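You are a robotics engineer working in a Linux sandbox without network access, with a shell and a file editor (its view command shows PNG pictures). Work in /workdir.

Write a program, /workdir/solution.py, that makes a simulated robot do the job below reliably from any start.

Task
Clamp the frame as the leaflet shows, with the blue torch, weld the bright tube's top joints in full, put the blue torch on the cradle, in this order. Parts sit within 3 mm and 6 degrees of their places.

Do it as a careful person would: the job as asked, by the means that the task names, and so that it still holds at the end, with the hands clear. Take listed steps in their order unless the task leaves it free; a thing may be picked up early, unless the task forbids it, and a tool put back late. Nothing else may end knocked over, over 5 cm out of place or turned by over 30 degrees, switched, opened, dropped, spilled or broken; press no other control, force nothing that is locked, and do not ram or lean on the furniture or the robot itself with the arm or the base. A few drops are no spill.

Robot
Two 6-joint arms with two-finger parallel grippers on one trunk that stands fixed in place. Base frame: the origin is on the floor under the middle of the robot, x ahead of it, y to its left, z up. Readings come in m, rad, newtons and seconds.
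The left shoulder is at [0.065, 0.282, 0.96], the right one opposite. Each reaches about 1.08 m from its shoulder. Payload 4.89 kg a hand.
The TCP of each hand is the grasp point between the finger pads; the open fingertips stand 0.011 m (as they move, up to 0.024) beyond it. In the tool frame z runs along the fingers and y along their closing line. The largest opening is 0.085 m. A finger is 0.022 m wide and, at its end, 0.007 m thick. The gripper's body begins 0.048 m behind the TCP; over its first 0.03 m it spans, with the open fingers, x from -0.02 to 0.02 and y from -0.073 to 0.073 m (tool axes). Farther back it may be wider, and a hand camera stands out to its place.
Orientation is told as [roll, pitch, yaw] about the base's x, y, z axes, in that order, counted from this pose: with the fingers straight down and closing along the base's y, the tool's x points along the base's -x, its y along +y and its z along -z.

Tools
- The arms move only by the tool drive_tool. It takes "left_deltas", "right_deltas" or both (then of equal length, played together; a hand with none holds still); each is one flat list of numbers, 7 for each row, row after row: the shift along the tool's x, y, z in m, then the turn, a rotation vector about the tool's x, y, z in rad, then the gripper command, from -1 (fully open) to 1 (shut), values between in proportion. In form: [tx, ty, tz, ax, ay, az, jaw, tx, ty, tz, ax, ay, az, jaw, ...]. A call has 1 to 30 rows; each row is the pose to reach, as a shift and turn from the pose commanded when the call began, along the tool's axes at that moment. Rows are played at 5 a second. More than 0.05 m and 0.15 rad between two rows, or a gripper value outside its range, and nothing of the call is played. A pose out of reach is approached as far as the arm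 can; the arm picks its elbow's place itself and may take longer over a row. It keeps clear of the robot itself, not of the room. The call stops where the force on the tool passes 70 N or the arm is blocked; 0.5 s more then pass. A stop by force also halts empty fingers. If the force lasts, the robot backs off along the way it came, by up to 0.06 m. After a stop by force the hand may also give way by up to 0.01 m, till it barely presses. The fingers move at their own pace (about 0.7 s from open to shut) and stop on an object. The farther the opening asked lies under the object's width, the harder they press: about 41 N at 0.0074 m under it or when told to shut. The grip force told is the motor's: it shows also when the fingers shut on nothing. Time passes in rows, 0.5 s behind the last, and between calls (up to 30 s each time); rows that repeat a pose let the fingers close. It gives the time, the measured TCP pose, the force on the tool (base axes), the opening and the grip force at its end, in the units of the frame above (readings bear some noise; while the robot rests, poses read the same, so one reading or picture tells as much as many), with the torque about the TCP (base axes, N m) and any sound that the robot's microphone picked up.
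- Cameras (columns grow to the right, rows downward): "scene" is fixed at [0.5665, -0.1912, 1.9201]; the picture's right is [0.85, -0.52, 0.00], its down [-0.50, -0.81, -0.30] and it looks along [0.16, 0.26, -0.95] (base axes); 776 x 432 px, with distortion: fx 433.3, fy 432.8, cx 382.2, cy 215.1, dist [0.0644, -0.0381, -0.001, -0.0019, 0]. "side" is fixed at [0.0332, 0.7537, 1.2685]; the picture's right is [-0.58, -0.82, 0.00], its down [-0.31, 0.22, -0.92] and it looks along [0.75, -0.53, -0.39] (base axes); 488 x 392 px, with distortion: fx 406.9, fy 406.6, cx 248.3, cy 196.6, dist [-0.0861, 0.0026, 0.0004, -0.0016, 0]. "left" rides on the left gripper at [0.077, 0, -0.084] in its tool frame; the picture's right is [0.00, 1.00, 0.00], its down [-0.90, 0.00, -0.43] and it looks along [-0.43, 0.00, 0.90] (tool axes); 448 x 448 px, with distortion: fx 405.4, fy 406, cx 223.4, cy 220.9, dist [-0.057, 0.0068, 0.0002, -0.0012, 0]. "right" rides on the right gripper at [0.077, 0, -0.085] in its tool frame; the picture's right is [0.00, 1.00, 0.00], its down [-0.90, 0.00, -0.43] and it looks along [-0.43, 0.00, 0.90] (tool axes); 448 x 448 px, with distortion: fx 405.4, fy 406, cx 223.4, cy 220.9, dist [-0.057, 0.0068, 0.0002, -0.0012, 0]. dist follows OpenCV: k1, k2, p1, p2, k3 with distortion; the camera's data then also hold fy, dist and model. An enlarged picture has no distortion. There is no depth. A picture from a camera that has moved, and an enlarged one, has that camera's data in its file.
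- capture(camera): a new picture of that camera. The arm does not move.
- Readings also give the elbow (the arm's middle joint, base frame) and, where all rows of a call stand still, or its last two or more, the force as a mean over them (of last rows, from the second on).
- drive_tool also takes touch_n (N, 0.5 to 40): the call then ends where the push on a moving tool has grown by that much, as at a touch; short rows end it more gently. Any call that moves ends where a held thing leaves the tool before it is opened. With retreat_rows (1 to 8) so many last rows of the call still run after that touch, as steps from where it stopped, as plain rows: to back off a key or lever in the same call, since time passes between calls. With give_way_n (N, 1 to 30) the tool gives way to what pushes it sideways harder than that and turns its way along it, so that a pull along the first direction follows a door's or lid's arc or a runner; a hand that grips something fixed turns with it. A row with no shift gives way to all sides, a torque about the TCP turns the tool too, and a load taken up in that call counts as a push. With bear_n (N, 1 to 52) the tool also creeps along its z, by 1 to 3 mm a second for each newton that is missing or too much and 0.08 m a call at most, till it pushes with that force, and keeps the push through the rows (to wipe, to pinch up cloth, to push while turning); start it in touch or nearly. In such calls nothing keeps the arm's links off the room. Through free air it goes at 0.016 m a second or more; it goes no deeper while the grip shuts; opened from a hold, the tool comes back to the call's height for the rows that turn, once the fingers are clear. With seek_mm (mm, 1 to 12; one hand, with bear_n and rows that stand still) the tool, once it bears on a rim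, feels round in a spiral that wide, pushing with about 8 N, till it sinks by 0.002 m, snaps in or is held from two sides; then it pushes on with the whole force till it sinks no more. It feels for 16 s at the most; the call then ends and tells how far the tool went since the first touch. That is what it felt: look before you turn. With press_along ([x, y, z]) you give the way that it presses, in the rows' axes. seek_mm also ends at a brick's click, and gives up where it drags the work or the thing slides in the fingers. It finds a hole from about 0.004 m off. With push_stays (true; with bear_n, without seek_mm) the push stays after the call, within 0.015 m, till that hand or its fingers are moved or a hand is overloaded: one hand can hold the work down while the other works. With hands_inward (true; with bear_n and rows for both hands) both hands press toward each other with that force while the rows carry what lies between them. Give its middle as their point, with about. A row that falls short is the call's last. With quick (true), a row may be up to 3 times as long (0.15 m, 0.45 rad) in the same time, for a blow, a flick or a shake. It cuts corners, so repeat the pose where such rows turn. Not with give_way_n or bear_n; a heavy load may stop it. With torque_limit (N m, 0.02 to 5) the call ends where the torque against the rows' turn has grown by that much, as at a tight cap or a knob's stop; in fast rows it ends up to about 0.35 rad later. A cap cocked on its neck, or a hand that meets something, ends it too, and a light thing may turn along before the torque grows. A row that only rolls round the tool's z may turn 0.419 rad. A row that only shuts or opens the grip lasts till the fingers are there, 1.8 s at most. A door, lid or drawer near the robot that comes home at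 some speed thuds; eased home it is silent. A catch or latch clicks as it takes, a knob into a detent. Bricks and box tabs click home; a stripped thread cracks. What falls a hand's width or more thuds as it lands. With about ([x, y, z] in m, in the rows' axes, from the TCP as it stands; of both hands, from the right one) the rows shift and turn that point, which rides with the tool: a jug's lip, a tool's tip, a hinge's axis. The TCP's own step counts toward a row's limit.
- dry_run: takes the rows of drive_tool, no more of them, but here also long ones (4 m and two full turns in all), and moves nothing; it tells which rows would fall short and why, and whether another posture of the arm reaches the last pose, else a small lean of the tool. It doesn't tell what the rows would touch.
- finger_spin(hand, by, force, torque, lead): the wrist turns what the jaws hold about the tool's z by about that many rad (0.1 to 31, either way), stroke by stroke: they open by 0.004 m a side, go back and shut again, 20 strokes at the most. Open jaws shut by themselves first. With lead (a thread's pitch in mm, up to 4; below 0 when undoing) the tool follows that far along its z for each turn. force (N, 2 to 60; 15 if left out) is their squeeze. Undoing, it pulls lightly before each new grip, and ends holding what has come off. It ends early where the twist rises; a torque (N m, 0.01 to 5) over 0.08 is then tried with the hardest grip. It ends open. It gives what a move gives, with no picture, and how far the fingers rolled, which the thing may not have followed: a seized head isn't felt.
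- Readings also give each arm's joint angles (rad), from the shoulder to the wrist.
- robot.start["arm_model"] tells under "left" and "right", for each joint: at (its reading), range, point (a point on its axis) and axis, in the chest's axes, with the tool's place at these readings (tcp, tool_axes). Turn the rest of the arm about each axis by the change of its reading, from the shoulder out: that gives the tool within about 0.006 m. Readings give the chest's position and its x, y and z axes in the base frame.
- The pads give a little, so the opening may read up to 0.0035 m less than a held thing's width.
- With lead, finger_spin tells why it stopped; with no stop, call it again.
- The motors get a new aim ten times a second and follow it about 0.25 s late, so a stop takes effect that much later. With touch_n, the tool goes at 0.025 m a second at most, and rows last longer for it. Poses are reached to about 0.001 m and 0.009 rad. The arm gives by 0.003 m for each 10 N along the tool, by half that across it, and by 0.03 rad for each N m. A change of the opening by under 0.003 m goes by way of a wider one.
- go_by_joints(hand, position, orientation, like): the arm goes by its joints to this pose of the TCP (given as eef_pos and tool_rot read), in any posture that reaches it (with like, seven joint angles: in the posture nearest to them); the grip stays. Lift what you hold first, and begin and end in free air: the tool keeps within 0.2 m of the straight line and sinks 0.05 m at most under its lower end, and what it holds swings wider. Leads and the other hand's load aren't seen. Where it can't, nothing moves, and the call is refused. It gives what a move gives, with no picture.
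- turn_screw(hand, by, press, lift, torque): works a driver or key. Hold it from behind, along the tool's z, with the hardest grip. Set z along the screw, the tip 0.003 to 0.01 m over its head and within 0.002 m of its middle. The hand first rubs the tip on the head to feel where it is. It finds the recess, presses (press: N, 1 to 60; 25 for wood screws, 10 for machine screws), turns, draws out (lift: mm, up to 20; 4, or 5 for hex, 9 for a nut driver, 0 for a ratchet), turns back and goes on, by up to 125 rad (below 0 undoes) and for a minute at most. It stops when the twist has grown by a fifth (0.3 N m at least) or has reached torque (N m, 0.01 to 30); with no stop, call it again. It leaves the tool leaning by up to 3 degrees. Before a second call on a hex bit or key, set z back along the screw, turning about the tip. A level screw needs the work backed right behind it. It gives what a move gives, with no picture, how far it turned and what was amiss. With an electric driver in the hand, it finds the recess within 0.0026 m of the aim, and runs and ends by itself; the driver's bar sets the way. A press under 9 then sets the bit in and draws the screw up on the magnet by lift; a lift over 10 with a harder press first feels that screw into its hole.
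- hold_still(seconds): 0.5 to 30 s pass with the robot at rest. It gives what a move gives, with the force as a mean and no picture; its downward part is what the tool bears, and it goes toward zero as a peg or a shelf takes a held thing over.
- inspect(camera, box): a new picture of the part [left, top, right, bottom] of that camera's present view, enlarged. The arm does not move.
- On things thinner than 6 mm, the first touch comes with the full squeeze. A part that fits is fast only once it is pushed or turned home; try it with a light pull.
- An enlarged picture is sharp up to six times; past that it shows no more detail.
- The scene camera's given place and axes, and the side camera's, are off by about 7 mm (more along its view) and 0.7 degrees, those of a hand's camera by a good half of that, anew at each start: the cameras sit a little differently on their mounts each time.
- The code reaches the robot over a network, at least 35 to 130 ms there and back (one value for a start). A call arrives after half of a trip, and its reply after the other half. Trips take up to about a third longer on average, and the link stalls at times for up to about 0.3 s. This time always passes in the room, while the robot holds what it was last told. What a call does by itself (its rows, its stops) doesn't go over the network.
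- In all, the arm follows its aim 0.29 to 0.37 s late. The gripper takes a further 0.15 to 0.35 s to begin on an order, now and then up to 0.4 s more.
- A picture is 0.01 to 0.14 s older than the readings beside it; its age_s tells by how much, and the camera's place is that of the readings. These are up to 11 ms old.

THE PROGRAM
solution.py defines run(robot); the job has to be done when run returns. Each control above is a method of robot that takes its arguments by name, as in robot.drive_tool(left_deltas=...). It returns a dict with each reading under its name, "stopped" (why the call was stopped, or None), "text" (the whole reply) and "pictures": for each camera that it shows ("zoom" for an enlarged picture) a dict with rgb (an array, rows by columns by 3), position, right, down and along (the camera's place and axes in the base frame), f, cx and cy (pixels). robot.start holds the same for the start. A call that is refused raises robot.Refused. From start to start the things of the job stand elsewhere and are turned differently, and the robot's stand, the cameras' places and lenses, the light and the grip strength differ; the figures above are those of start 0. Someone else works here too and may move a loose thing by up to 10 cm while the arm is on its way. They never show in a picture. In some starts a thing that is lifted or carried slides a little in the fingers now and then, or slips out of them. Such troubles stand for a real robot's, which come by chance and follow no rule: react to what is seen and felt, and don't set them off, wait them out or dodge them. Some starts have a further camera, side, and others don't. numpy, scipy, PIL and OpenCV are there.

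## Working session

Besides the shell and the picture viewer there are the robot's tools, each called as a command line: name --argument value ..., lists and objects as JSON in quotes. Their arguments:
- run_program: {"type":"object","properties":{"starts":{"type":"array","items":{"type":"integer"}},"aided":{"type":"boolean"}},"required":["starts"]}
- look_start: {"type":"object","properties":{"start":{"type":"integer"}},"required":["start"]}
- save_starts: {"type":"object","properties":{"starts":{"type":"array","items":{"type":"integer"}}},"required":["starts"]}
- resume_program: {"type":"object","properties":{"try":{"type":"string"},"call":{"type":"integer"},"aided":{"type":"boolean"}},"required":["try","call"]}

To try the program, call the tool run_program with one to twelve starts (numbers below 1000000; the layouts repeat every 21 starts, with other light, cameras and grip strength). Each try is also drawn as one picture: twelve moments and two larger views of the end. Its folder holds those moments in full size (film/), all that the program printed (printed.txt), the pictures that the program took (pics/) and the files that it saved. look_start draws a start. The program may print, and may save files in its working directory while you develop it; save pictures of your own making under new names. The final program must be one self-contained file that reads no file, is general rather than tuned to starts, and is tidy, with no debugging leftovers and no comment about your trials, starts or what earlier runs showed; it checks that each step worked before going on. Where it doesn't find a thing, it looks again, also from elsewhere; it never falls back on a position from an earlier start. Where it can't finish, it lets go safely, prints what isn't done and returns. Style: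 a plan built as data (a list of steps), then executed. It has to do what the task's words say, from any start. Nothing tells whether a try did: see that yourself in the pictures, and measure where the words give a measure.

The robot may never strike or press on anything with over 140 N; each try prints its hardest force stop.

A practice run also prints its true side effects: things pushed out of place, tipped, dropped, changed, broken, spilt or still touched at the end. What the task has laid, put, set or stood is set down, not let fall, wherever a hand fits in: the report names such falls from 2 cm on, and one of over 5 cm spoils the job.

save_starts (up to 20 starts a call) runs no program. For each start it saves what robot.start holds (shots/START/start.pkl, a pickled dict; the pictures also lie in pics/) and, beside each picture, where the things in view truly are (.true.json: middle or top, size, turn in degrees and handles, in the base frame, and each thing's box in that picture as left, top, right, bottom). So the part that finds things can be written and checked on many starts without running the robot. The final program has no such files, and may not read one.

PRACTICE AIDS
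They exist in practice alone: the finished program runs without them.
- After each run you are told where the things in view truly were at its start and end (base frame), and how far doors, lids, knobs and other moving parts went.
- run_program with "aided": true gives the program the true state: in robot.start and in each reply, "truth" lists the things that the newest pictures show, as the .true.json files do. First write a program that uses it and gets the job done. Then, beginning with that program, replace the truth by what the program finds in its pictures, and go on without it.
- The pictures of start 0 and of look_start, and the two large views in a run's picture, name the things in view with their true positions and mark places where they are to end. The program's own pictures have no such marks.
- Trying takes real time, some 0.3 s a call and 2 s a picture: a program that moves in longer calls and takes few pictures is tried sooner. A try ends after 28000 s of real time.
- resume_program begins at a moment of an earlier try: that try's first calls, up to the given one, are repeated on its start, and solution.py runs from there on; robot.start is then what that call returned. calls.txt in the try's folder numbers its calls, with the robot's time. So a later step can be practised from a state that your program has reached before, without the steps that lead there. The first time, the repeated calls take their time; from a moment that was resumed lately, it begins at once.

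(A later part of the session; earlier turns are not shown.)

```bash
cd /workdir; cat src/p3_plan.py
```

```text
# ---------------------------------------------------------------------------------------- planning

REACH, ROLL_LIMIT, MAX_LEAN = 810.0, 172.0, 62.0
WITHIN_REACH = shift(850, 0, 770)       # about where work on the table stands; the search for it begins there


class Posture:
    """Where an arm's joints stand for tool poses, with the elbow up."""

    def __init__(self, hand, shoulder, tools):
        self.side, self.shoulder, self.fingers = SIDE[hand], shoulder, tools[..., :3, 2]
        self.wrist = tools[..., :3, 3] - 242 * self.fingers
        out = self.wrist - shoulder
        offset = np.arcsin(134 / np.maximum(norm(out[..., :2], axis=-1), 135))
        heading = np.arctan2(out[..., 1], out[..., 0]) + self.side * offset
        self.across = np.stack([-np.sin(heading), np.cos(heading), 0 * heading], axis=-1)
        self.neutral = unit(cross(self.across, self.fingers))
        self.knuckle = self.wrist + 100 * self.neutral
        self.forearm_end = self.knuckle + self.side * 134 * self.across
        self.stretch = norm(self.forearm_end - shoulder, axis=-1)
        self.roll = np.degrees(np.arctan2(-(self.neutral * tools[..., :3, 1]).sum(-1),
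                                          (self.neutral * tools[..., :3, 0]).sum(-1)))

    def possible(self, spare=0.0):
        folded = self.side * (self.fingers * self.across).sum(-1)
        return ((self.stretch < REACH - spare) & (self.stretch > 280) & (np.abs(self.roll) < ROLL_LIMIT - spare / 2)
                & (folded > -0.93) & (folded < 0.79 - spare / 500))

    def boxes(self):
        length = np.minimum(self.stretch, 816)[..., None]
        way = unit(self.forearm_end - self.shoulder)
        along = (425 ** 2 - 392 ** 2 + length ** 2) / (2 * length)
        elbow = self.shoulder + along * way + np.sqrt(425 ** 2 - along ** 2) * cross(way, self.across)
        inner = -self.side * 138 * self.across
        return np.stack([rod(self.shoulder + inner, elbow + inner, 60, 60), rod(elbow, self.forearm_end, 50, 50),
                         rod(self.forearm_end, self.knuckle, 45, 45), rod(self.knuckle, self.wrist, 45, 45)], axis=-3)


@dataclass(eq=False)
class Part:
    kind: Kind
    pose: np.ndarray
    doubt: float = 0.0

    @property
    def centre(self):
        return apply(self.pose, self.kind.shape.middle)

    def boxes(self):
        return self.pose @ grown(self.kind.boxes, self.doubt)

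    def corners(self):
        return apply(self.pose @ grown(self.kind.outer, -2), CORNERS)


@dataclass
class Transfer:
    """One hand's way of taking a part from where it lies to a target."""
    cost: float
    hand: str
    grasp: np.ndarray
    width: float
    opening: float
    lying: np.ndarray
    source: np.ndarray
    target: np.ndarray
    final: bool = True


class Cell:
    """What is known of the work place, and the planning of moves in it."""

    def __init__(self, shoulders):
        self.shoulders = shoulders
        self.bench = WITHIN_REACH       # till the plate is found
        self.leaflet = np.zeros((0, 4, 4))
        self.levers = {1: LEVER_OPEN, -1: LEVER_OPEN}
        self.loose, self.fitted = [], []
        self.cradle = None

    def posture(self, hand, tools):
        return Posture(hand, self.shoulders[hand], np.asarray(tools))

    def clamps(self):
        return self.bench @ np.concatenate([clamp_boxes(side, lean) for side, lean in self.levers.items()])

    def cradle_boxes(self):
        return CRADLE[:0] if self.cradle is None else self.cradle @ CRADLE

    def obstacles(self, but=None):
        boxes = [self.bench @ np.array([TABLE, PLATE, RACK, *FITTINGS, *BACKDROP, *TORCH_LEAD]), self.clamps(),
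                 self.leaflet, self.cradle_boxes()]
        return np.concatenate(boxes + [part.boxes() for part in self.loose + self.fitted if part is not but])

    def room(self, hand, tools, boxes, obstacles, spare=0.0):
        """Clearance of boxes that ride on the tool, and of the arm; minus infinity where out of reach."""
        tools = np.asarray(tools)
        room = np.full(len(tools), -np.inf)
        reached = self.posture(hand, tools).possible(spare)
        if reached.any():
            room[reached] = np.minimum(clearance(tools[reached, None] @ boxes, obstacles),
                                       clearance(self.posture(hand, tools[reached]).boxes(), obstacles))
        return room

    # Free moves. A state is a position, the fingers' direction and the wrist's roll.

    def state(self, hand, tool):
        return np.r_[tool[:3, 3], tool[:3, 2], self.posture(hand, tool).roll]

    def tools_at(self, hand, states):
        places, fingers, roll = states[..., :3], unit(states[..., 3:6]), np.radians(states[..., 6:])
        neutral = self.posture(hand, frame(places, fingers, (1, 0.01, 0.02))).neutral
        return frame(places, fingers, np.cos(roll) * neutral + np.sin(roll) * cross(fingers, neutral))

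    def pulled_in(self, hand, states):
        """The states, moved toward the shoulder till they are within reach."""
        states = states.copy()
        for _ in range(2):
            beyond = np.maximum(self.posture(hand, self.tools_at(hand, states)).stretch - REACH + 5, 0)
            states[..., :2] += 1.1 * beyond[..., None] * unit(self.shoulders[hand][:2] - states[..., :2])
        return states

    def leg(self, hand, start, end, step):
        """Tool poses after one state, up to another, at most a step and a matching turn apart."""
        probes = self.tools_at(hand, np.linspace(start, end, 13))
        turning = 12 * np.degrees(norm(np.diff(probes[:, :3, :3], axis=0), axis=(1, 2)).max() / np.sqrt(2))
        count = int(np.ceil(max(norm(end[:3] - start[:3]), 6 * turning, 1) / step))
        return self.tools_at(hand, np.linspace(start, end, count + 1)[1:])

    def route(self, hand, start, goal, boxes, obstacles, load=None):
        """States along a free way between two tool poses, or None. A load is kept low and over the table."""
        first, last = self.state(hand, start), self.state(hand, goal)
        ends = self.room(hand, [start, goal], boxes, obstacles, -5)
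        if ends[1] < 0:
            return None
        swerves = [(0, 0)] + [(r * np.cos(a), r * np.sin(a)) for r in (70, 150) for a in np.arange(8) * np.pi / 4]
        ways = [np.linspace(first, last, 5)]
        for rise, swerve, bend in itertools.product((0, 30, 60, 100, 150, 220), swerves, (0.5, 0.0, 1.0)):
            way = np.array([first, first, first + bend * (last - first), last, last])
            way[2, :2] = (first + last)[:2] / 2 + swerve
            way[1:4, 2] = max(first[2], last[2]) + rise
            ways.append(way)
        ways = np.array(ways)
        ways[1:, 1:4] = self.pulled_in(hand, ways[1:, 1:4])
        effort = norm(np.diff(ways[..., :3], axis=1), axis=2).sum(1) + (load is not None) * 2 * ways[..., 2].max(1)
        ways = ways[np.argsort(effort.round(), kind="stable")]

        def free(tools, margin):
            flat = tools.reshape(-1, 4, 4)
            good = self.room(hand, flat, boxes, obstacles, -5) >= np.min(
                [np.minimum(max(room, 1) - 1.5 + np.maximum(norm(flat[:, :3, 3] - end[:3], axis=1) - 40, 0) / 4, margin)
                 for room, end in zip(ends, (first, last))], axis=0)
            if load is not None:
                depth = (inv(self.bench) @ np.array([start, *flat]) @ load)[:, 0, 3]
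                good &= depth[1:] > min(TABLE_FRONT + 30, depth[0] - 2)
            return good.reshape(tools.shape[:-2])

        for margin, some in itertools.product((12, 4), np.split(ways, [4, 24, 64, 128, 216])):
            for leg, share in itertools.product((3, 0, 1, 2), ((1.0, 0.5), (0.25, 0.75))):
                probes = some[:, leg, None] + np.array(share)[:, None] * np.diff(some, axis=1)[:, leg, None]
                some = some[free(self.tools_at(hand, probes), margin).all(1)] if len(some) else some
            for way in some:
                bends = norm(np.diff(way, 2, axis=0), axis=1) > 1e-6
                way = way[np.r_[True, bends & (norm(np.diff(way[:-1], axis=0), axis=1) > 1e-6), True]]
                if all(free(self.leg(hand, a, b, 14), margin).all() for a, b in zip(way, way[1:])):
                    return way
        return None

    def way_out(self, hand, tool, boxes, obstacles, or_stay=False):
        """Tool poses that lead in straight lines to a place with room around and above it, or None."""
        back = -tool[:3, 2]
        ways = [[0 * UP]] * or_stay + [[length * way] for length in (45, 80, 130) for way in (UP, back, unit(back + UP))]
        for length, angle in itertools.product((45, 90, 140), np.radians(np.arange(0, 360, 30))):
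            aside = length * np.array([np.cos(angle), np.sin(angle), 0])
            ways += [[aside, aside + 45 * UP], [aside]]
        needed = min(4, self.room(hand, [tool], boxes, obstacles, -5)[0] - 0.3)
        ends = np.array([shift(*way[-1]) @ tool for way in ways])
        rooms = self.room(hand, ends, boxes, obstacles)
        for wanted in (12, 6):
            for way, end in itertools.compress(zip(ways, ends), rooms > wanted):
                stops = [tool] + [shift(*offset) @ tool for offset in way if offset.any()]
                poses = [pose for a, b in zip(stops, stops[1:]) for pose in straight(a, b, 6)]
                state = self.state(hand, end)
                column = self.leg(hand, state, self.pulled_in(hand, state + (0, 0, 150, 0, 0, 0, 0)), 14)
                if (self.room(hand, [end, *poses], boxes, obstacles, -5).min() >= needed
                        and self.room(hand, column, boxes, obstacles, -5).min() > wanted - 1):
                    return stops[1:]
        return None

    # Grasps.

    def ease(self, hand, tools):
        """The cost of tool poses by lean and stretch; infinite where they, or a place above, are out of reach."""
        lean = np.degrees(np.arccos(np.clip(-tools[..., 2, 2], -1, 1)))
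        above = self.posture(hand, shift(z=HOVER) @ tools)
        reached = above.possible(4) & self.posture(hand, tools).possible(4) & (lean <= MAX_LEAN)
        return np.where(reached, (lean / 40) ** 2 + np.maximum(above.stretch - REACH + 45, 0) / 50, np.inf)

    def grasp_costs(self, hand, part, pose, plays, among=True):
        """For each of the kind's grasps with the part at a pose: its cost, and the opening that has room."""
        kind, obstacles = part.kind, self.obstacles(but=part)
        tools = pose @ kind.grasps
        ease = np.where(among, self.ease(hand, tools), np.inf)
        costs, openings = np.full(len(tools), np.inf), np.zeros(len(tools))
        for width, (rank, play) in itertools.product(np.unique(kind.widths), enumerate(plays)):
            tried = np.nonzero((kind.widths == width) & (ease + 0.8 * rank < costs))[0]
            wide = width + min(play, width + 5)
            room = self.room(hand, tools[tried], hand_boxes(width, wide), obstacles)
            total = np.where(room > 1.2, ease[tried] + 0.3 * np.maximum(4 - room, 0) + 0.8 * rank, np.inf)
            openings[tried] = np.where(total < costs[tried], wide, openings[tried])
            costs[tried] = np.minimum(total, costs[tried])
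        return costs, openings

    def stances(self, part, pose, skewed):
        """The part's pose as the pads will leave it, with a cost: as it lies, or rocked about its length."""
        if not skewed:
            return [(pose, 0.0)]
        pivot = part.kind.pivot
        return [(shift(z=2) @ pose @ pivot @ turn("x", angle) @ inv(pivot), 2 + abs(angle) / 15)
                for angle in (-30, -22, -12, 12, 22, 30)]

    def transfers(self, part, pose, targets, skewed):
        """All ways to take a part from a pose to one of the targets, the best first."""
        kind, found = part.kind, []
        for hand, target in itertools.product(HANDS, targets):
            place = self.grasp_costs(hand, part, target, [RELEASE_PLAY])[0]
            for source, extra in self.stances(part, pose, skewed):
                pick, openings = self.grasp_costs(hand, part, source, PICK_PLAYS[:1 if skewed else 3], np.isfinite(place))
                rolls = self.posture(hand, np.array([source, target])[:, None] @ kind.grasps).roll
                costs = kind.costs + extra + pick + place + np.abs(rolls[1] - rolls[0]) / 400
                found += [Transfer(costs[k], hand, kind.grasps[k], kind.widths[k], openings[k], pose, source, target)
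                          for k in np.nonzero(np.isfinite(costs))[0]]
        return sorted(found, key=lambda transfer: transfer.cost)

    def pick_ways(self, part, transfer):
        """The way in to a grasp and the way out with the part, or None."""
        obstacles, tool = self.obstacles(but=part), transfer.source @ transfer.grasp
        held = np.concatenate([hand_boxes(transfer.width), inv(transfer.grasp) @ part.kind.boxes])
        around = np.concatenate([obstacles, transfer.lying @ part.kind.boxes])
        lifted = shift(z=part.kind.entry) @ tool
        if (self.room(transfer.hand, [lifted], held, obstacles)[0] < 0.5
                or self.room(transfer.hand, [tool], hand_boxes(transfer.opening), around)[0] < 1):
            return None
        way_in = self.way_out(transfer.hand, tool, hand_boxes(transfer.opening), around)
        way_out = way_in and self.way_out(transfer.hand, lifted, held, obstacles)
        return way_out and (way_in[::-1], [lifted] + way_out)

    def place_way(self, hand, tool, held, obstacles, least):
        """The way in to the hover over a place where a held part is to be put, or None."""
        above = shift(z=HOVER) @ tool
        fingers = self.room(hand, straight(above, tool, 6), held[:HAND_BOXES], obstacles, -3).min()
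        if fingers < least or self.room(hand, [above], held, obstacles, -3)[0] < least:
            return None
        way = self.way_out(hand, above, held, obstacles, or_stay=True)
        return None if way is None else way[::-1] + [above]

    def feasible(self, part, transfer):
        hand, obstacles, tool = transfer.hand, self.obstacles(but=part), transfer.target @ transfer.grasp
        held = np.concatenate([hand_boxes(transfer.width), inv(transfer.grasp) @ part.kind.boxes])
        way_in = self.place_way(hand, tool, held, obstacles, 1.2)
        ways = way_in and self.pick_ways(part, transfer)
        return bool(ways) and self.route(hand, ways[1][-1], way_in[0], held, obstacles, inv(transfer.grasp)) is not None

    def best_transfer(self, part, pose, targets, skewed=False):
        """The cheapest transfer that has free ways; close kin of one that hasn't are passed over."""
        failed = []
        for transfer in self.transfers(part, pose, targets, skewed):
            tools = np.array([transfer.source, transfer.target]) @ transfer.grasp
            if any(hand == transfer.hand and np.abs(tools - other)[:, :3, :3].max() < 0.1
                   and np.abs(tools - other).max() < 7 for hand, other in failed):
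                continue
            if self.feasible(part, transfer):
                return transfer
            failed.append((transfer.hand, tools))
            if len(failed) == 10:
                break
        return None

    def resting_places(self, part, rest):
        """Free poses on the table or amid the plate in which a part can be put down, and the room around them."""
        spots = [(-14, 0, 0)] + [(x, y, TABLE_Z) for x in range(-150, 101, 50) for y in range(-480, 521, 40)]
        poses = np.array([shift(*spot) @ turn("z", yaw) @ rest for spot in spots for yaw in range(0, 360, 30)])
        boxes = poses[:, None] @ part.kind.outer[None]
        front = (boxes[:, :, 0, 3] - np.abs(boxes[:, :, 0, :3]).sum(-1)).min(1)
        others = self.obstacles(but=part)[2:]
        overhead = np.concatenate([shift(z=height) @ boxes for height in (70, 110)], axis=1)
        room = np.minimum(clearance(self.bench @ boxes, others, 45), clearance(self.bench @ overhead, others, 80) - 35)
        room = np.where(poses[:, 2, 3] > 0, room, np.minimum(room, clearance(boxes, PLATE[None], 45)))
        keep = (room > 12) & (front > TABLE_FRONT + 30)
        return self.bench @ poses[keep], room[keep]

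    def least_costs(self, part, places, ends, plays):
        """For each place a low estimate of the cost of a transfer between it and one of the ends."""
        kind, least = part.kind, np.full(len(places), np.inf)
        for hand, (end, extra) in itertools.product(HANDS, ends):
            costs = kind.costs + extra + self.grasp_costs(hand, part, end, plays)[0]
            grasps = np.argsort(costs)[:min(100, np.isfinite(costs).sum())]
            if len(grasps):
                eases = self.ease(hand, places[:, None] @ kind.grasps[grasps])
                least = np.minimum(least, (costs[grasps] + eases).min(1))
        return least

    def effort(self, part, goal):
        """A rough cost of taking a part to a goal, by which parts of a kind are ranked; one that lies on it comes first."""
        distance = norm(part.pose[:3, 3] - goal[:3, 3])
        goals = np.array([goal @ symmetry for symmetry in part.kind.symmetries])
        direct = self.least_costs(part, goals, [(part.pose @ s, 0) for s in part.kind.symmetries if (part.pose @ s)[2, 2] > 0.7], PICK_PLAYS)
        return 0 if distance < part.kind.shape.radius + 20 else min(direct.min(), 8) + distance / 200

    def next_transfer(self, part, pose, goal):
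        """The best move of a part: to its goal, or else to a place from which it gets there more easily."""
        pose = max((pose @ s for s in part.kind.symmetries), key=lambda option: option[2, 2])
        goals = [goal @ s for s in part.kind.symmetries if s[2, 2] > 0.9]
        best = self.best_transfer(part, pose, goals)
        limit = best.cost - REGRASP_COST if best else np.inf
        for (rank, rest), skewed in itertools.product(enumerate(part.kind.rests), (False, True)):
            if limit < 0.5 + 3 * skewed or (rank and best):
                continue
            places, room = self.resting_places(part, rest)
            costs = self.least_costs(part, places, self.stances(part, pose, skewed), PICK_PLAYS[:1 if skewed else 3])
            if rank == 0:
                costs += self.least_costs(part, places, [(end, 0) for end in goals], [RELEASE_PLAY])
            detour = norm(places[:, :3, 3] - pose[:3, 3], axis=1) + norm(places[:, :3, 3] - goal[:3, 3], axis=1)
            order = np.argsort(costs + detour / 300 - room / 45)
            for place in places[order[costs[order] < limit][:16:2]]:
                step = self.best_transfer(part, pose, [place], skewed)
                onward = step and rank == 0 and self.best_transfer(part, place, goals)
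                if (onward and step.cost + onward.cost < limit) or (step and rank):
                    best, step.final = step, False
                    limit = step.cost + (onward.cost if onward else 0)
                    break
        return best

    def shove(self, part, goal):
        """For a part that no grasp fits: a hand and its tool poses for pushing it to where one does."""
        pose = max((part.pose @ s for s in part.kind.symmetries), key=lambda option: option[2, 2])
        obstacles, boxes = self.obstacles(but=part), pose @ part.kind.outer[None]
        for distance, axis, sign in itertools.product((30, 60, 90, 120), (0, 1, 2), (1, -1)):
            edge = sign * boxes[0, :3, axis]
            if abs(unit(edge)[2]) > 0.7:
                continue
            way = unit(edge * (1, 1, 0))
            track = np.array([shift(*way * along) @ shift(z=1.5) for along in np.linspace(6, distance, 8)])
            middle = apply(inv(self.bench), part.centre + distance * way)
            if clearance(track[:, None] @ boxes, obstacles[1:]).min() < 1 or middle[0] < TABLE_FRONT + 45:
                continue
            behind = boxes[0, :3, 3] - edge - 24 * way
            for hand, lean, flip in itertools.product(HANDS, (0, 12, -12, 25, -25, 40), (1, -1)):
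                fingers = np.sin(np.radians(lean)) * way - np.cos(np.radians(lean)) * UP
                start = frame(behind, fingers, flip * way) @ shift(z=-fingertip(0))
                end = shift(*(distance + 13) * way) @ start
                if self.room(hand, [start] + straight(start, end, 6), hand_boxes(0), obstacles).min() < 1.5:
                    continue
                way_in = self.way_out(hand, start, hand_boxes(0), np.concatenate([obstacles, boxes]))
                if not way_in:
                    continue
                if self.next_transfer(part, shift(*distance * way) @ pose, goal):
                    return hand, way_in[::-1] + [start], end
                break
        return None

    def lever_way(self, side):
        """A hand, its grasp of a lever and its way in, such that the lever's whole swing is free; or None."""
        lean, boxes, options = self.levers[side], hand_boxes(LEVER_OPENING), []
        for hand in HANDS:
            costs = 3 * np.abs(LEVER_GRASPS[:, 0, 1]) + 2 * (SIDE[hand] != side)
            for passing in np.linspace(LEVER_SHUT - 2, lean, 7):
                self.levers[side] = passing
                tools = self.bench @ lever_pose(side, passing) @ LEVER_GRASPS
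                room = self.room(hand, tools, boxes, self.obstacles(), 10)
                costs += np.where(room > 3, 1 + tools[:, 2, 2] + np.abs(self.posture(hand, tools).roll) / 900 - room / 50, np.inf)
            options += [(cost, hand, grasp, tool) for cost, grasp, tool in zip(costs, LEVER_GRASPS, tools) if cost < np.inf]
        for _, hand, grasp, tool in sorted(options, key=lambda option: option[0]):
            way = self.way_out(hand, tool, boxes, self.obstacles())
            if way:
                return hand, grasp, way[::-1] + [tool]
        return None

    def torch_over(self, side, stance, x, height):
        """The torch's pose with its nozzle at a height over a joint, x along it from its middle."""
        return self.bench @ joint_frame(side) @ shift(x) @ stance @ shift(z=height) @ inv(NOZZLE)

    def presses(self, hand, torches, obstacles):
        """Tool poses, in the torch's frame, with the shut fingertips on the trigger; and their costs."""
        tools = inv(torches[0]) @ OUTLOOKS
        tools = tools[tools[:, 2, 2] < -0.6]
        tips = np.array([(x, y, fingertip(0)) for x in (-11, 11) for y in (-7, 7)]) @ tools[:, :3, :3].transpose(0, 2, 1)
        lowest = tips[..., 2].min(1, keepdims=True)
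        weights = np.exp((lowest - tips[..., 2]) / 3)[..., None]
        tools[:, :3, 3] = TRIGGER - np.c_[(weights * tips[..., :2]).sum(1) / weights.sum(1), lowest]
        boxes = hand_boxes(0)
        room = np.min([self.room(hand, torch @ shift(z=height) @ tools, boxes, obstacles, 10)
                       for torch in torches for height in (-6, 25)], axis=0)
        free = (room > 8) & (clearance(shift(z=-5.5) @ tools[:, None] @ boxes, TORCH.boxes[[0, 2, 3]]) > 1)
        costs = 3 * (1 + tools[:, 2, 2]) - room / 8 + (self.posture(hand, torches[0] @ tools).roll / 200) ** 2
        return tools, np.where(free, costs, np.inf)

    def weld_way(self, hand, load, side, but=None):
        """For a hand with the torch in it: a cost, how the nozzle stands over a joint and how the other hand clicks."""
        boxes, obstacles = np.concatenate([hand_boxes(TORCH.widths[0]), load @ TORCH.boxes]), self.obstacles(but)
        best = (np.inf, None, None)
        for extra, stance in STANCES:
            torches = np.array([self.torch_over(side, stance, x, height) for x in (-18, 18) for height in (STANDOFF, AIMING_HEIGHT)])
            tools = torches @ inv(load)
            if extra - 2 < best[0] and self.room(hand, tools, boxes, obstacles, 10).min() > 5:
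                holder = np.concatenate([tools[0] @ boxes[:HAND_BOXES], self.posture(hand, tools[0]).boxes()])
                presses, costs = self.presses(OTHER[hand], torches[:1], np.concatenate([obstacles, holder]))
                costs += np.where(self.posture(OTHER[hand], torches[:, None] @ presses).possible(10).all(0), extra, np.inf)
                best = min(best, (costs.min(), stance, presses[costs.argmin()]), key=lambda option: option[0])
        return best

    def torch_transfer(self, torch):
        """The best way to take the torch so that both joints can be welded, or None."""
        joints = np.array([[self.torch_over(side, stance, 20, STANDOFF) for _, stance in STANCES] for side in (-1, 1)])
        extras, options = np.array([extra for extra, _ in STANCES])[:, None], []
        for hand, (source, extra) in itertools.product(HANDS, self.stances(torch, torch.pose, False) + self.stances(torch, torch.pose, True)):
            costs, openings = self.grasp_costs(hand, torch, source, PICK_PLAYS[:1])
            costs += extra + TORCH.costs
            welding = (self.ease(hand, joints[:, :, None] @ TORCH.grasps) + extras).min(1).sum(0)
            options += [(costs[k] + welding[k], Transfer(costs[k], hand, TORCH.grasps[k], TORCH.widths[k], openings[k], torch.pose, source, source))
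                        for k in np.nonzero(np.isfinite(costs + welding))[0]]
        found = []
        for _, transfer in sorted(options, key=lambda option: option[0])[:60]:
            transfer.cost += sum(self.weld_way(transfer.hand, inv(transfer.grasp), side, torch)[0] for side in (-1, 1))
            if len(found) < 8 and np.isfinite(transfer.cost) and self.pick_ways(torch, transfer):
                found.append(transfer)
            if len(found) == 8:
                break
        return min(found, key=lambda transfer: transfer.cost, default=None)

    def viewpoints(self, hand, mount, points, distances, boxes, obstacles, blockers):
        """Tool poses from which the hand's camera has the points in its middle, and a cost for each."""
        target = points.mean(0)
        cameras = np.tile(OUTLOOKS @ mount, (len(distances), 1, 1))
        tools, ranges = np.tile(OUTLOOKS, (len(distances), 1, 1)), np.repeat(distances, len(OUTLOOKS))
        tools[:, :3, 3] = target - ranges[:, None] * cameras[:, :3, 2] - cameras[:, :3, 3]
        free = self.room(hand, tools, boxes, obstacles, 8) > 15
        tools, ranges = tools[free], ranges[free]
        covered = np.array([hidden(eye, points, blockers).mean() for eye in (tools @ mount)[:, :3, 3]])
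        return tools, 8 * covered + 2 * (1 + tools[:, 2, 2]) + (self.posture(hand, tools).roll / 200) ** 2 + ranges / 150


OUTLOOKS = np.array([turn("z", toward) @ turn("y", lean) @ turn("z", yaw - toward) @ turn("x", 180)
                     for lean, toward in [(0, 0), *itertools.product((15, 30, 45, 60), range(0, 360, 30))]
                     for yaw in range(0, 360, 30)])
STANCES = sorted(((abs(yaw - 90) / 30 + abs(tilt) / 8 + abs(roll) / 5, turn("z", yaw) @ turn("y", tilt) @ turn("x", roll))
                  for yaw in range(15, 121, 15) for tilt, roll in ((0, 0), (-8, 0), (8, 0), (-15, 0), (15, 0), (0, -10), (0, 10))),
                 key=lambda option: option[0])
STANDOFF, AIMING_HEIGHT = 12.5, 42.0      # of the nozzle over a joint
PICK_PLAYS, RELEASE_PLAY = (16.0, 9.0, 6.0), 6.0      # by how much the fingers stand wider than a part
HOVER, REGRASP_COST = 32.0, 2.5
```

```bash
cd /workdir; for s in 1 5 6; do echo "#### $s"; grep -v "off aim" runs/022_start$s/trace.txt | cut -c1-200 | sed -n '/== 12/,$p'; done
```

```text
#### 1
== 12 weld the left joint   call 320 view 115 t 754 real 1276
  load 2 0.84 579 [-0.81  0.5  -1.61 -0.09  0.83 -0.08] [0.1  0.28 0.16 0.18 0.08 0.32]
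  nozzle 2 0.69 [-0.59  0.38 -0.12  0.23  0.2  -0.16]
  slid 0 130 1503 1545
  start [-15.71  -2.71  11.64] -14.88 [ 0.    0.    0.    5.24 -6.82 74.87] [-0.9  1.3  2.4]
   [drive_tool t=807.2] heard: click, click
  slid 0 155 1332 1375
  passed 2 False
  bead 1 ([(np.float64(-6.5), np.float64(-6.0)), (np.float64(11.25), np.float64(11.75))], np.False_) 122
  load 2 0.8 583 [ 0.13 -0.41  0.03 -0.31  0.52 -0.31] [0.1  0.28 0.17 0.18 0.07 0.32]
  nozzle 2 0.61 [-0.5   0.38 -0.04  0.22  0.31 -0.16]
  slid 0 110 1453 1483
  start [-10.22  -2.31  11.69] -9.73 [ 0.    0.    0.    5.24 -6.82 74.87] [1.6 0.5 2.2]
   [drive_tool t=871.5] heard: click, click
  slid 0 100 819 815
  passed 4 False
  bead 1 ([(np.float64(11.0), np.float64(11.75))], np.False_) 130
  load 2 0.81 576 [-0.71  0.02  0.58 -0.13  0.63 -0.22] [0.1  0.28 0.18 0.18 0.07 0.32]
  nozzle 2 0.67 [ 0.02  0.93  0.55  0.41  0.03 -0.  ]
  slid 0 149 992 1015
  start [ 6.5  -2.28 11.62] 7.9 [ 0.    0.    0.    5.24 -6.82 74.87] [-0.9  1.3  2.3]
   [drive_tool t=935.7] heard: click, click
  slid 0 130 1188 1238
  passed 6 False
  bead 1 ([(np.float64(-7.25), np.float64(-6.75))], np.False_) 138
  load 2 0.79 524 [ 0.14 -0.45  0.17 -0.14  0.26  0.03] [0.1  0.27 0.19 0.22 0.08 0.3 ]
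  nozzle 2 0.71 [ 0.24  0.54  0.29  0.24 -0.01  0.04]
  slid 0 106 1007 1077
  start [-10.53  -1.91  11.84] -10.48 [ 0.    0.    0.    5.24 -6.82 74.87] [ 0.  -0.8  0.3]
   [drive_tool t=998.7] heard: click, click
  slid 0 172 2060 2128
  passed 8 False
weld the left joint: the joint is not covered
  bead 1 ([], np.False_) 146
== 13 weld the right joint   call 416 view 147 t 1012 real 1901
  load 2 0.83 539 [-0.46 -0.19  0.13 -0.32  0.31  0.11] [0.08 0.25 0.15 0.17 0.07 0.28]
  nozzle 2 0.69 [ 0.36  0.9   0.5   0.37 -0.16  0.08]
  slid 0 58 960 926
  start [-14.66  -2.39  11.67] -14.88 [ 0.    0.    0.    6.28 -6.28 89.84] [-0.2 -0.5  0.5]
   [drive_tool t=1067.3] heard: click, click
  slid 0 83 1410 1347
  passed 10 False
  bead -1 ([], np.False_) 154
== 14 lay the torch on its cradle   call 440 view 155 t 1081 real 2060
  load 2 0.77 383 [ 0.61 -0.69 -0.06 -0.27 -0.97  1.19] [0.11 0.2  0.17 0.19 0.08 0.24]
  above [ 0.04  0.02 -0.24] [ 0.39  0.42 31.34] [-0.6  0.5 -3.2]
  lowered True [-0.08  0.1   0.06] [-0.91 -0.18  3.04] [-2.7  0.8 -1. ] [-0.02, 0.04, -0.12]
  load 2 0.7 389 [ 0.81 -0.67  0.06 -0.39 -2.7   0.44] [0.13 0.19 0.16 0.16 0.08 0.24]
  above [-0.07  0.16 -0.16] [ 0.79 -0.96 32.01] [ 0.1  0.2 -3.2]
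  lowered True [ 0.28  0.   -0.31] [-1.01 -0.06  3.41] [-1.5 -0.9 -1.6] [0.1, 0.05, -0.01]
  load 2 0.7 383 [ 1.07  0.04 -0.51 -0.08 -3.5  -0.02] [0.13 0.2  0.18 0.16 0.08 0.26]
  above [-0.23 -0.11  0.04] [ 0.58 -0.35 31.22] [-0.1  0.  -1.8]
  lowered True [ 0.34 -0.08 -0.25] [-0.32 -0.15  3.92] [-1.4  0.6 -0.5] [0.1, 0.01, -0.06]
lay the torch on its cradle: the torch cannot be put in its place as it is held
  load 2 0.66 375 [ 1.8   0.01  0.62  0.03 -4.2  -0.18] [0.16 0.22 0.19 0.15 0.1  0.28]
lay the torch on its cradle: the torch cannot be put in its place as it is held
lay the torch on its cradle: the cradle is out of reach as the torch is held
lay the torch on its cradle: the cradle is out of reach as the torch is held
lay the torch on its cradle: the cradle is out of reach as the torch is held
lay the torch on its cradle: the cradle is out of reach as the torch is held
NOT DONE
#### 5
== 12 weld the left joint   call 275 view 101 t 636 real 1064
  load 2 0.67 605 [-2.47 -0.62  0.38  0.08  2.02  0.83] [0.1  0.32 0.14 0.22 0.08 0.37]
  nozzle 2 0.64 [-0.02  0.83 -0.15  0.27  0.11  0.14]
  slid 0 113 1372 1371
  start [-15.96  -1.53  11.26] -14.88 [ 0.    0.    0.    5.24 -6.82 74.87] [-0.6  0.7  1.4]
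   [drive_tool t=683.7] heard: click, click
  slid 0 123 871 908
  passed 2 False
  bead 1 ([], np.False_) 108
== 13 weld the right joint   call 298 view 109 t 698 real 1215
  load 2 0.62 500 [-0.36 -0.08  0.06 -0.13  0.24 -0.13] [0.11 0.33 0.2  0.26 0.1  0.39]
  nozzle 2 0.61 [-0.01  0.4  -0.08  0.14  0.19  0.05]
  slid 0 67 792 789
  start [-16.42   0.17  12.6 ] -14.88 [ 0.  0.  0.  0.  0. 75.] [-0.1  0.2  1.3]
   [drive_tool t=748.0] heard: click, click
  slid 0 68 1360 1388
  passed 4 False
  bead -1 ([], np.True_) 116
Not done: a sound weld; part of this bead is dull brown, which no further pass mends
== 14 lay the torch on its cradle   call 322 view 117 t 761 real 1362
  load 2 0.39 466 [ 0.01 -0.24 -0.98 -0.59 -0.05  0.36] [0.12 0.26 0.18 0.3  0.1  0.27]
  load 2 0.45 441 [ 0.05 -0.46 -0.58 -0.49 -0.15  0.53] [0.12 0.25 0.19 0.31 0.11 0.26]
lay the torch on its cradle: the torch is not seen in the fingers
  load 2 0.58 468 [ 1.26 -0.5  -2.28 -0.68 -0.67  0.59] [0.12 0.25 0.17 0.29 0.12 0.28]
  above [ 0.08 -0.11  0.2 ] [ 0.34  0.13 31.84] [ 0.3  0.2 -2.7]
  lowered True [ 0.07  0.11 -0.19] [-1.26  0.03  6.64] [-3.8  1.  -3. ] [-0.02, 0.08, -0.24]
  load 2 0.45 439 [ 0.73 -0.08  0.82  0.01 -1.71  0.19] [0.14 0.22 0.2  0.17 0.1  0.27]
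  load 2 0.55 471 [ 0.91 -0.14  0.49 -0.12 -1.91  0.35] [0.12 0.23 0.15 0.17 0.09 0.28]
  above [-0.    0.36 -0.  ] [ 0.15 -0.47 32.85] [ 0.3  0.1 -2.7]
  lowered True [-0.38 -0.14 -0.41] [-1.55 -0.97  8.25] [-0.9  0.1 -2.4] [-0.02, 0.01, -0.08]
  load 2 0.46 468 [-0.47 -0.17  1.17  0.01 -0.23  0.05] [0.14 0.22 0.19 0.17 0.1  0.27]
  load 2 0.41 454 [-0.45 -0.28  1.29  0.01 -0.22  0.07] [0.15 0.22 0.21 0.17 0.1  0.27]
lay the torch on its cradle: the torch is not seen in the fingers
  load 2 0.55 478 [-0.09  0.1   0.5  -0.12 -0.53 -0.27] [0.13 0.24 0.15 0.18 0.1  0.29]
  above [-0.02  0.19  0.01] [ 0.45  0.6  32.42] [ 0.3  0.1 -2.1]
  lowered True [-0.24  0.   -0.14] [-1.05 -0.2   8.02] [-0.5  0.  -2.4] [-0.03, 0.03, -0.09]
  load 2 0.56 469 [ 0.78 -0.25 -0.95 -0.1  -0.76  0.16] [0.13 0.25 0.15 0.18 0.1  0.3 ]
  above [0.09 0.07 0.06] [ 0.17 -0.07 32.45] [-0.5  0.3 -3.1]
  lowered True [-0.3  -0.08 -0.28] [-0.33  0.63 10.75] [-0.7  0.4 -2.4] [-0.07, 0.02, -0.08]
  load 2 0.51 482 [ 0.17  0.07  0.19  0.12 -0.61  0.03] [0.13 0.22 0.16 0.17 0.1  0.28]
  above [ 0.19 -0.1   0.24] [ 0.73  0.19 32.63] [-0.3  1.4 -3. ]
  lowered True [-0.05 -0.03 -0.09] [-0.47  0.69 10.33] [-1.5 -0.4 -2.8] [-0.06, 0.02, -0.07]
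lay the torch on its cradle: the torch cannot be put in its place as it is held
  load 2 0.51 463 [ 0.56  0.1   0.23  0.1  -1.24  0.01] [0.14 0.24 0.17 0.17 0.1  0.29]
  above [ 0.1  -0.11  0.15] [ 0.1  -0.34 31.25] [-0.2  0.2 -3.8]
  lowered True [ 0.04 -0.16 -0.41] [ 0.4  -0.64 11.55] [ 0.7 -0.2 -2.8] [-0.01, 0.0, -0.01]
  load 2 0.53 443 [-2.14 -0.61  3.14 -0.14 -0.74  0.22] [0.13 0.23 0.18 0.19 0.11 0.27]
  above [-0.08  0.24  0.03] [ 0.29  0.3  32.1 ] [-0.4 -0.1 -3.1]
  lowered True [ 0.16  0.09 -0.24] [-0.91  0.3   5.8 ] [-3.2  0.  -1.6] [-0.07, 0.13, -0.23]
  load 2 0.61 404 [ 1.65  0.42 -3.51  0.32 -1.22  0.1 ] [0.15 0.22 0.19 0.16 0.1  0.29]
  above [ 0.05 -0.06  0.01] [-0.28 -0.64 32.04] [ 1.  -0.3 -2.6]
  lowered True [-0.07  0.01 -0.02] [0.02 0.66 9.84] [-2.7  0.7  0. ] [-0.15, 0.02, -0.11]
lay the torch on its cradle: the torch cannot be put in its place as it is held
  load 2 0.52 461 [ 1.59 -0.39 -0.34 -0.01 -1.67 -0.06] [0.15 0.26 0.16 0.17 0.11 0.32]
  above [ 0.05 -0.21 -0.01] [-0.25 -0.13 32.13] [-0.3  0.5 -2.9]
  lowered True [ 0.05 -0.21 -0.13] [-0.55  0.27 11.83] [-0.6 -0.1 -2.2] [0.02, 0.04, 0.02]
  load 2 0.51 473 [ 0.75  0.25  0.43 -0.12 -1.81  0.15] [0.14 0.24 0.16 0.16 0.1  0.31]
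lay the torch on its cradle: the torch cannot be put in its place as it is held
lay the torch on its cradle: the cradle is out of reach as the torch is held
NOT DONE
#### 6
== 12 weld the left joint   call 388 view 143 t 892 real 1538
  load 2 0.82 593 [-0.56  0.46 -0.22  0.32  0.31 -0.09] [0.1  0.27 0.17 0.17 0.08 0.31]
  nozzle 2 0.63 [-0.33  0.52 -0.32  0.27  0.21 -0.17]
  slid 0 118 1860 1840
  start [-16.51  -2.82  10.96] -14.88 [ 0.    0.    0.    4.19 -7.25 59.9 ] [-0.2  0.4  1.4]
   [drive_tool t=941.5] heard: click, click
  slid 0 108 1630 1622
  passed 2 False
  bead 1 ([], np.False_) 150
== 13 weld the right joint   call 411 view 151 t 955 real 1689
  load 2 0.75 618 [-0.64  0.   -0.1   0.25  0.52  0.22] [0.1  0.28 0.17 0.18 0.08 0.32]
  nozzle 2 0.58 [-0.15  0.3  -0.03  0.14  0.19 -0.06]
  slid 0 37 1288 1309
  start [-15.4   -0.86  11.82] -14.88 [ 0.  0.  0.  0.  0. 60.] [0.4 1.  0.8]
   [drive_tool t=1007.2] heard: click, click
  slid 0 32 1213 1241
  passed 4 False
  bead -1 ([], np.False_) 158
== 14 lay the torch on its cradle   call 436 view 159 t 1022 real 1841
  load 2 0.54 477 [-1.01 -0.39 -0.1  -0.53  4.65  0.02] [0.11 0.26 0.17 0.34 0.12 0.24]
  above [0.01 0.22 0.08] [-0.11 -0.25 32.13] [-0.5  0.5 -3.9]
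  lowered True [ 0.02 -0.16 -0.12] [-0.31 -0.25  1.73] [-1.  -0.3 -0.8] [0.14, 0.06, -0.16]
  load 2 0.55 462 [ 0.49 -0.65  0.18 -0.81 -0.72  0.32] [0.11 0.25 0.18 0.32 0.12 0.25]
  above [-0.01  0.08  0.02] [-0.28 -0.46 31.65] [-0.6  0.2 -2.7]
  lowered True [-0.46 -0.13 -0.28] [0.22 0.04 6.45] [ 0.1  0.  -3.3] [-0.01, 0.02, 0.03]
  load 2 0.51 468 [ 0.76  0.11 -0.43  0.13 -2.29  0.14] [0.12 0.22 0.18 0.21 0.11 0.25]
  above [ 0.14 -0.32 -0.16] [-0.2  -0.42 32.16] [-0.7  0.2 -2.8]
  lowered True [0.23 0.13 0.02] [-1.1   0.38  5.16] [-2.2 -1.  -2.9] [0.06, 0.05, -0.14]
lay the torch on its cradle: the torch cannot be put in its place as it is held
  load 2 0.52 496 [-3.14 -0.03  5.38  0.1  -0.6   0.06] [0.12 0.22 0.18 0.17 0.09 0.26]
  above [-0.08  0.12  0.2 ] [ 0.25 -0.13 31.8 ] [-0.2 -0.6 -2.5]
  lowered True [-0.14  0.02  0.12] [ 0.15 -0.63  7.2 ] [-0.3  0.5 -1.8] [-0.05, 0.0, -0.07]
  load 2 0.51 498 [ 0.32 -0.52 -0.06 -0.28 -1.78  0.35] [0.12 0.21 0.18 0.16 0.09 0.26]
  above [-0.   -0.09 -0.12] [-0.18 -0.04 32.03] [ 0.1 -0.4 -2.8]
  lowered True [-0.36  0.28 -0.36] [-0.38  0.66  7.03] [-4.9  1.3 -1.5] [-0.09, 0.06, -0.15]
  load 2 0.59 495 [ 0.76 -0.18  0.36 -0.57 -1.7   0.09] [0.12 0.22 0.16 0.17 0.09 0.27]
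  above [ 0.2  -0.15 -0.16] [ 0.51  0.06 32.06] [ 0.7 -0.1 -3.3]
  lowered True [-0.42 -0.27 -0.24] [-0.29 -0.24  8.06] [-0.9  0.5 -3. ] [-0.03, 0.05, -0.05]
lay the torch on its cradle: the torch cannot be put in its place as it is held
  load 2 0.59 479 [ 0.83 -0.11 -0.64 -0.11 -2.04 -0.18] [0.13 0.22 0.15 0.17 0.1  0.27]
  above [-0.18 -0.12  0.09] [-0.13  0.21 32.3 ] [ 0.1  0.8 -3.4]
  lowered True [ 0.02  0.27 -0.12] [-0.93  0.01  8.9 ] [-2.1  0.8 -2.3] [-0.06, 0.03, -0.11]
  load 2 0.59 472 [ 0.54  0.07 -0.03  0.17 -1.25  0.19] [0.13 0.22 0.16 0.16 0.1  0.28]
  above [-0.1  -0.15  0.06] [ 0.41  0.07 31.71] [-0.8  0.2 -1.9]
  lowered True [ 0.16  0.23 -0.37] [-0.19  0.17  9.01] [-3.1 -0.6 -1.2] [-0.07, 0.04, -0.19]
  load 2 0.49 476 [ 0.64  0.14  0.63 -0.09 -1.78 -0.32] [0.15 0.22 0.18 0.16 0.1  0.28]
  load 2 0.54 473 [ 0.72  0.23  0.26 -0.01 -1.89 -0.26] [0.14 0.22 0.16 0.17 0.1  0.28]
  above [-0.19  0.22  0.21] [ 0.31  0.26 31.87] [ 0.7  0.1 -3. ]
  lowered True [-0.01  0.03  0.06] [-0.79 -0.14  9.67] [-1.3  0.9 -2.7] [-0.06, 0.05, -0.15]
lay the torch on its cradle: the torch cannot be put in its place as it is held
  load 2 0.57 470 [ 0.74  0.    0.27  0.12 -0.72  0.08] [0.14 0.22 0.15 0.15 0.1  0.29]
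  above [ 0.21 -0.14 -0.08] [ 0.48 -0.35 31.83] [ 0.5 -0.5 -3.5]
  lowered True [-0.32  0.1  -0.41] [ 0.08 -0.05  9.03] [ 0.2  0.2 -2.4] [0.01, -0.01, -0.02]
  load 2 0.44 472 [-0.76  0.06  0.5  -0.13 -1.52 -0.22] [0.15 0.22 0.18 0.16 0.1  0.28]
  load 2 0.55 472 [-0.16  0.   -0.45 -0.05 -1.77 -0.05] [0.14 0.22 0.16 0.16 0.1  0.29]
  above [ 0.33 -0.22  0.18] [-0.11 -0.19 32.  ] [-0.4 -1.2 -3.2]
  lowered True [-0.1   0.23  0.06] [-0.81  0.01  7.4 ] [-3.2  0.6 -0.9] [-0.09, 0.14, -0.22]
  load 2 0.41 472 [ 0.05  0.06  1.04 -0.19 -1.52 -0.23] [0.16 0.21 0.17 0.14 0.1  0.27]
  load 2 0.44 474 [ 0.39  0.09  0.63 -0.13 -1.64 -0.19] [0.15 0.22 0.17 0.14 0.1  0.29]
lay the torch on its cradle: the torch is not seen in the fingers
  load 2 0.48 474 [ 0.56  0.11  0.87  0.02 -1.87 -0.32] [0.16 0.23 0.18 0.15 0.11 0.29]
  load 2 0.4 472 [-0.71  0.2   0.81 -0.15 -1.55 -0.38] [0.14 0.21 0.18 0.15 0.09 0.28]
lay the torch on its cradle: the torch is not seen in the fingers
  load 2 0.54 470 [ 0.63  0.12  0.07  0.04 -1.93 -0.21] [0.13 0.23 0.17 0.16 0.1  0.29]
lay the torch on its cradle: the torch cannot be put in its place as it is held
NOT DONE
```

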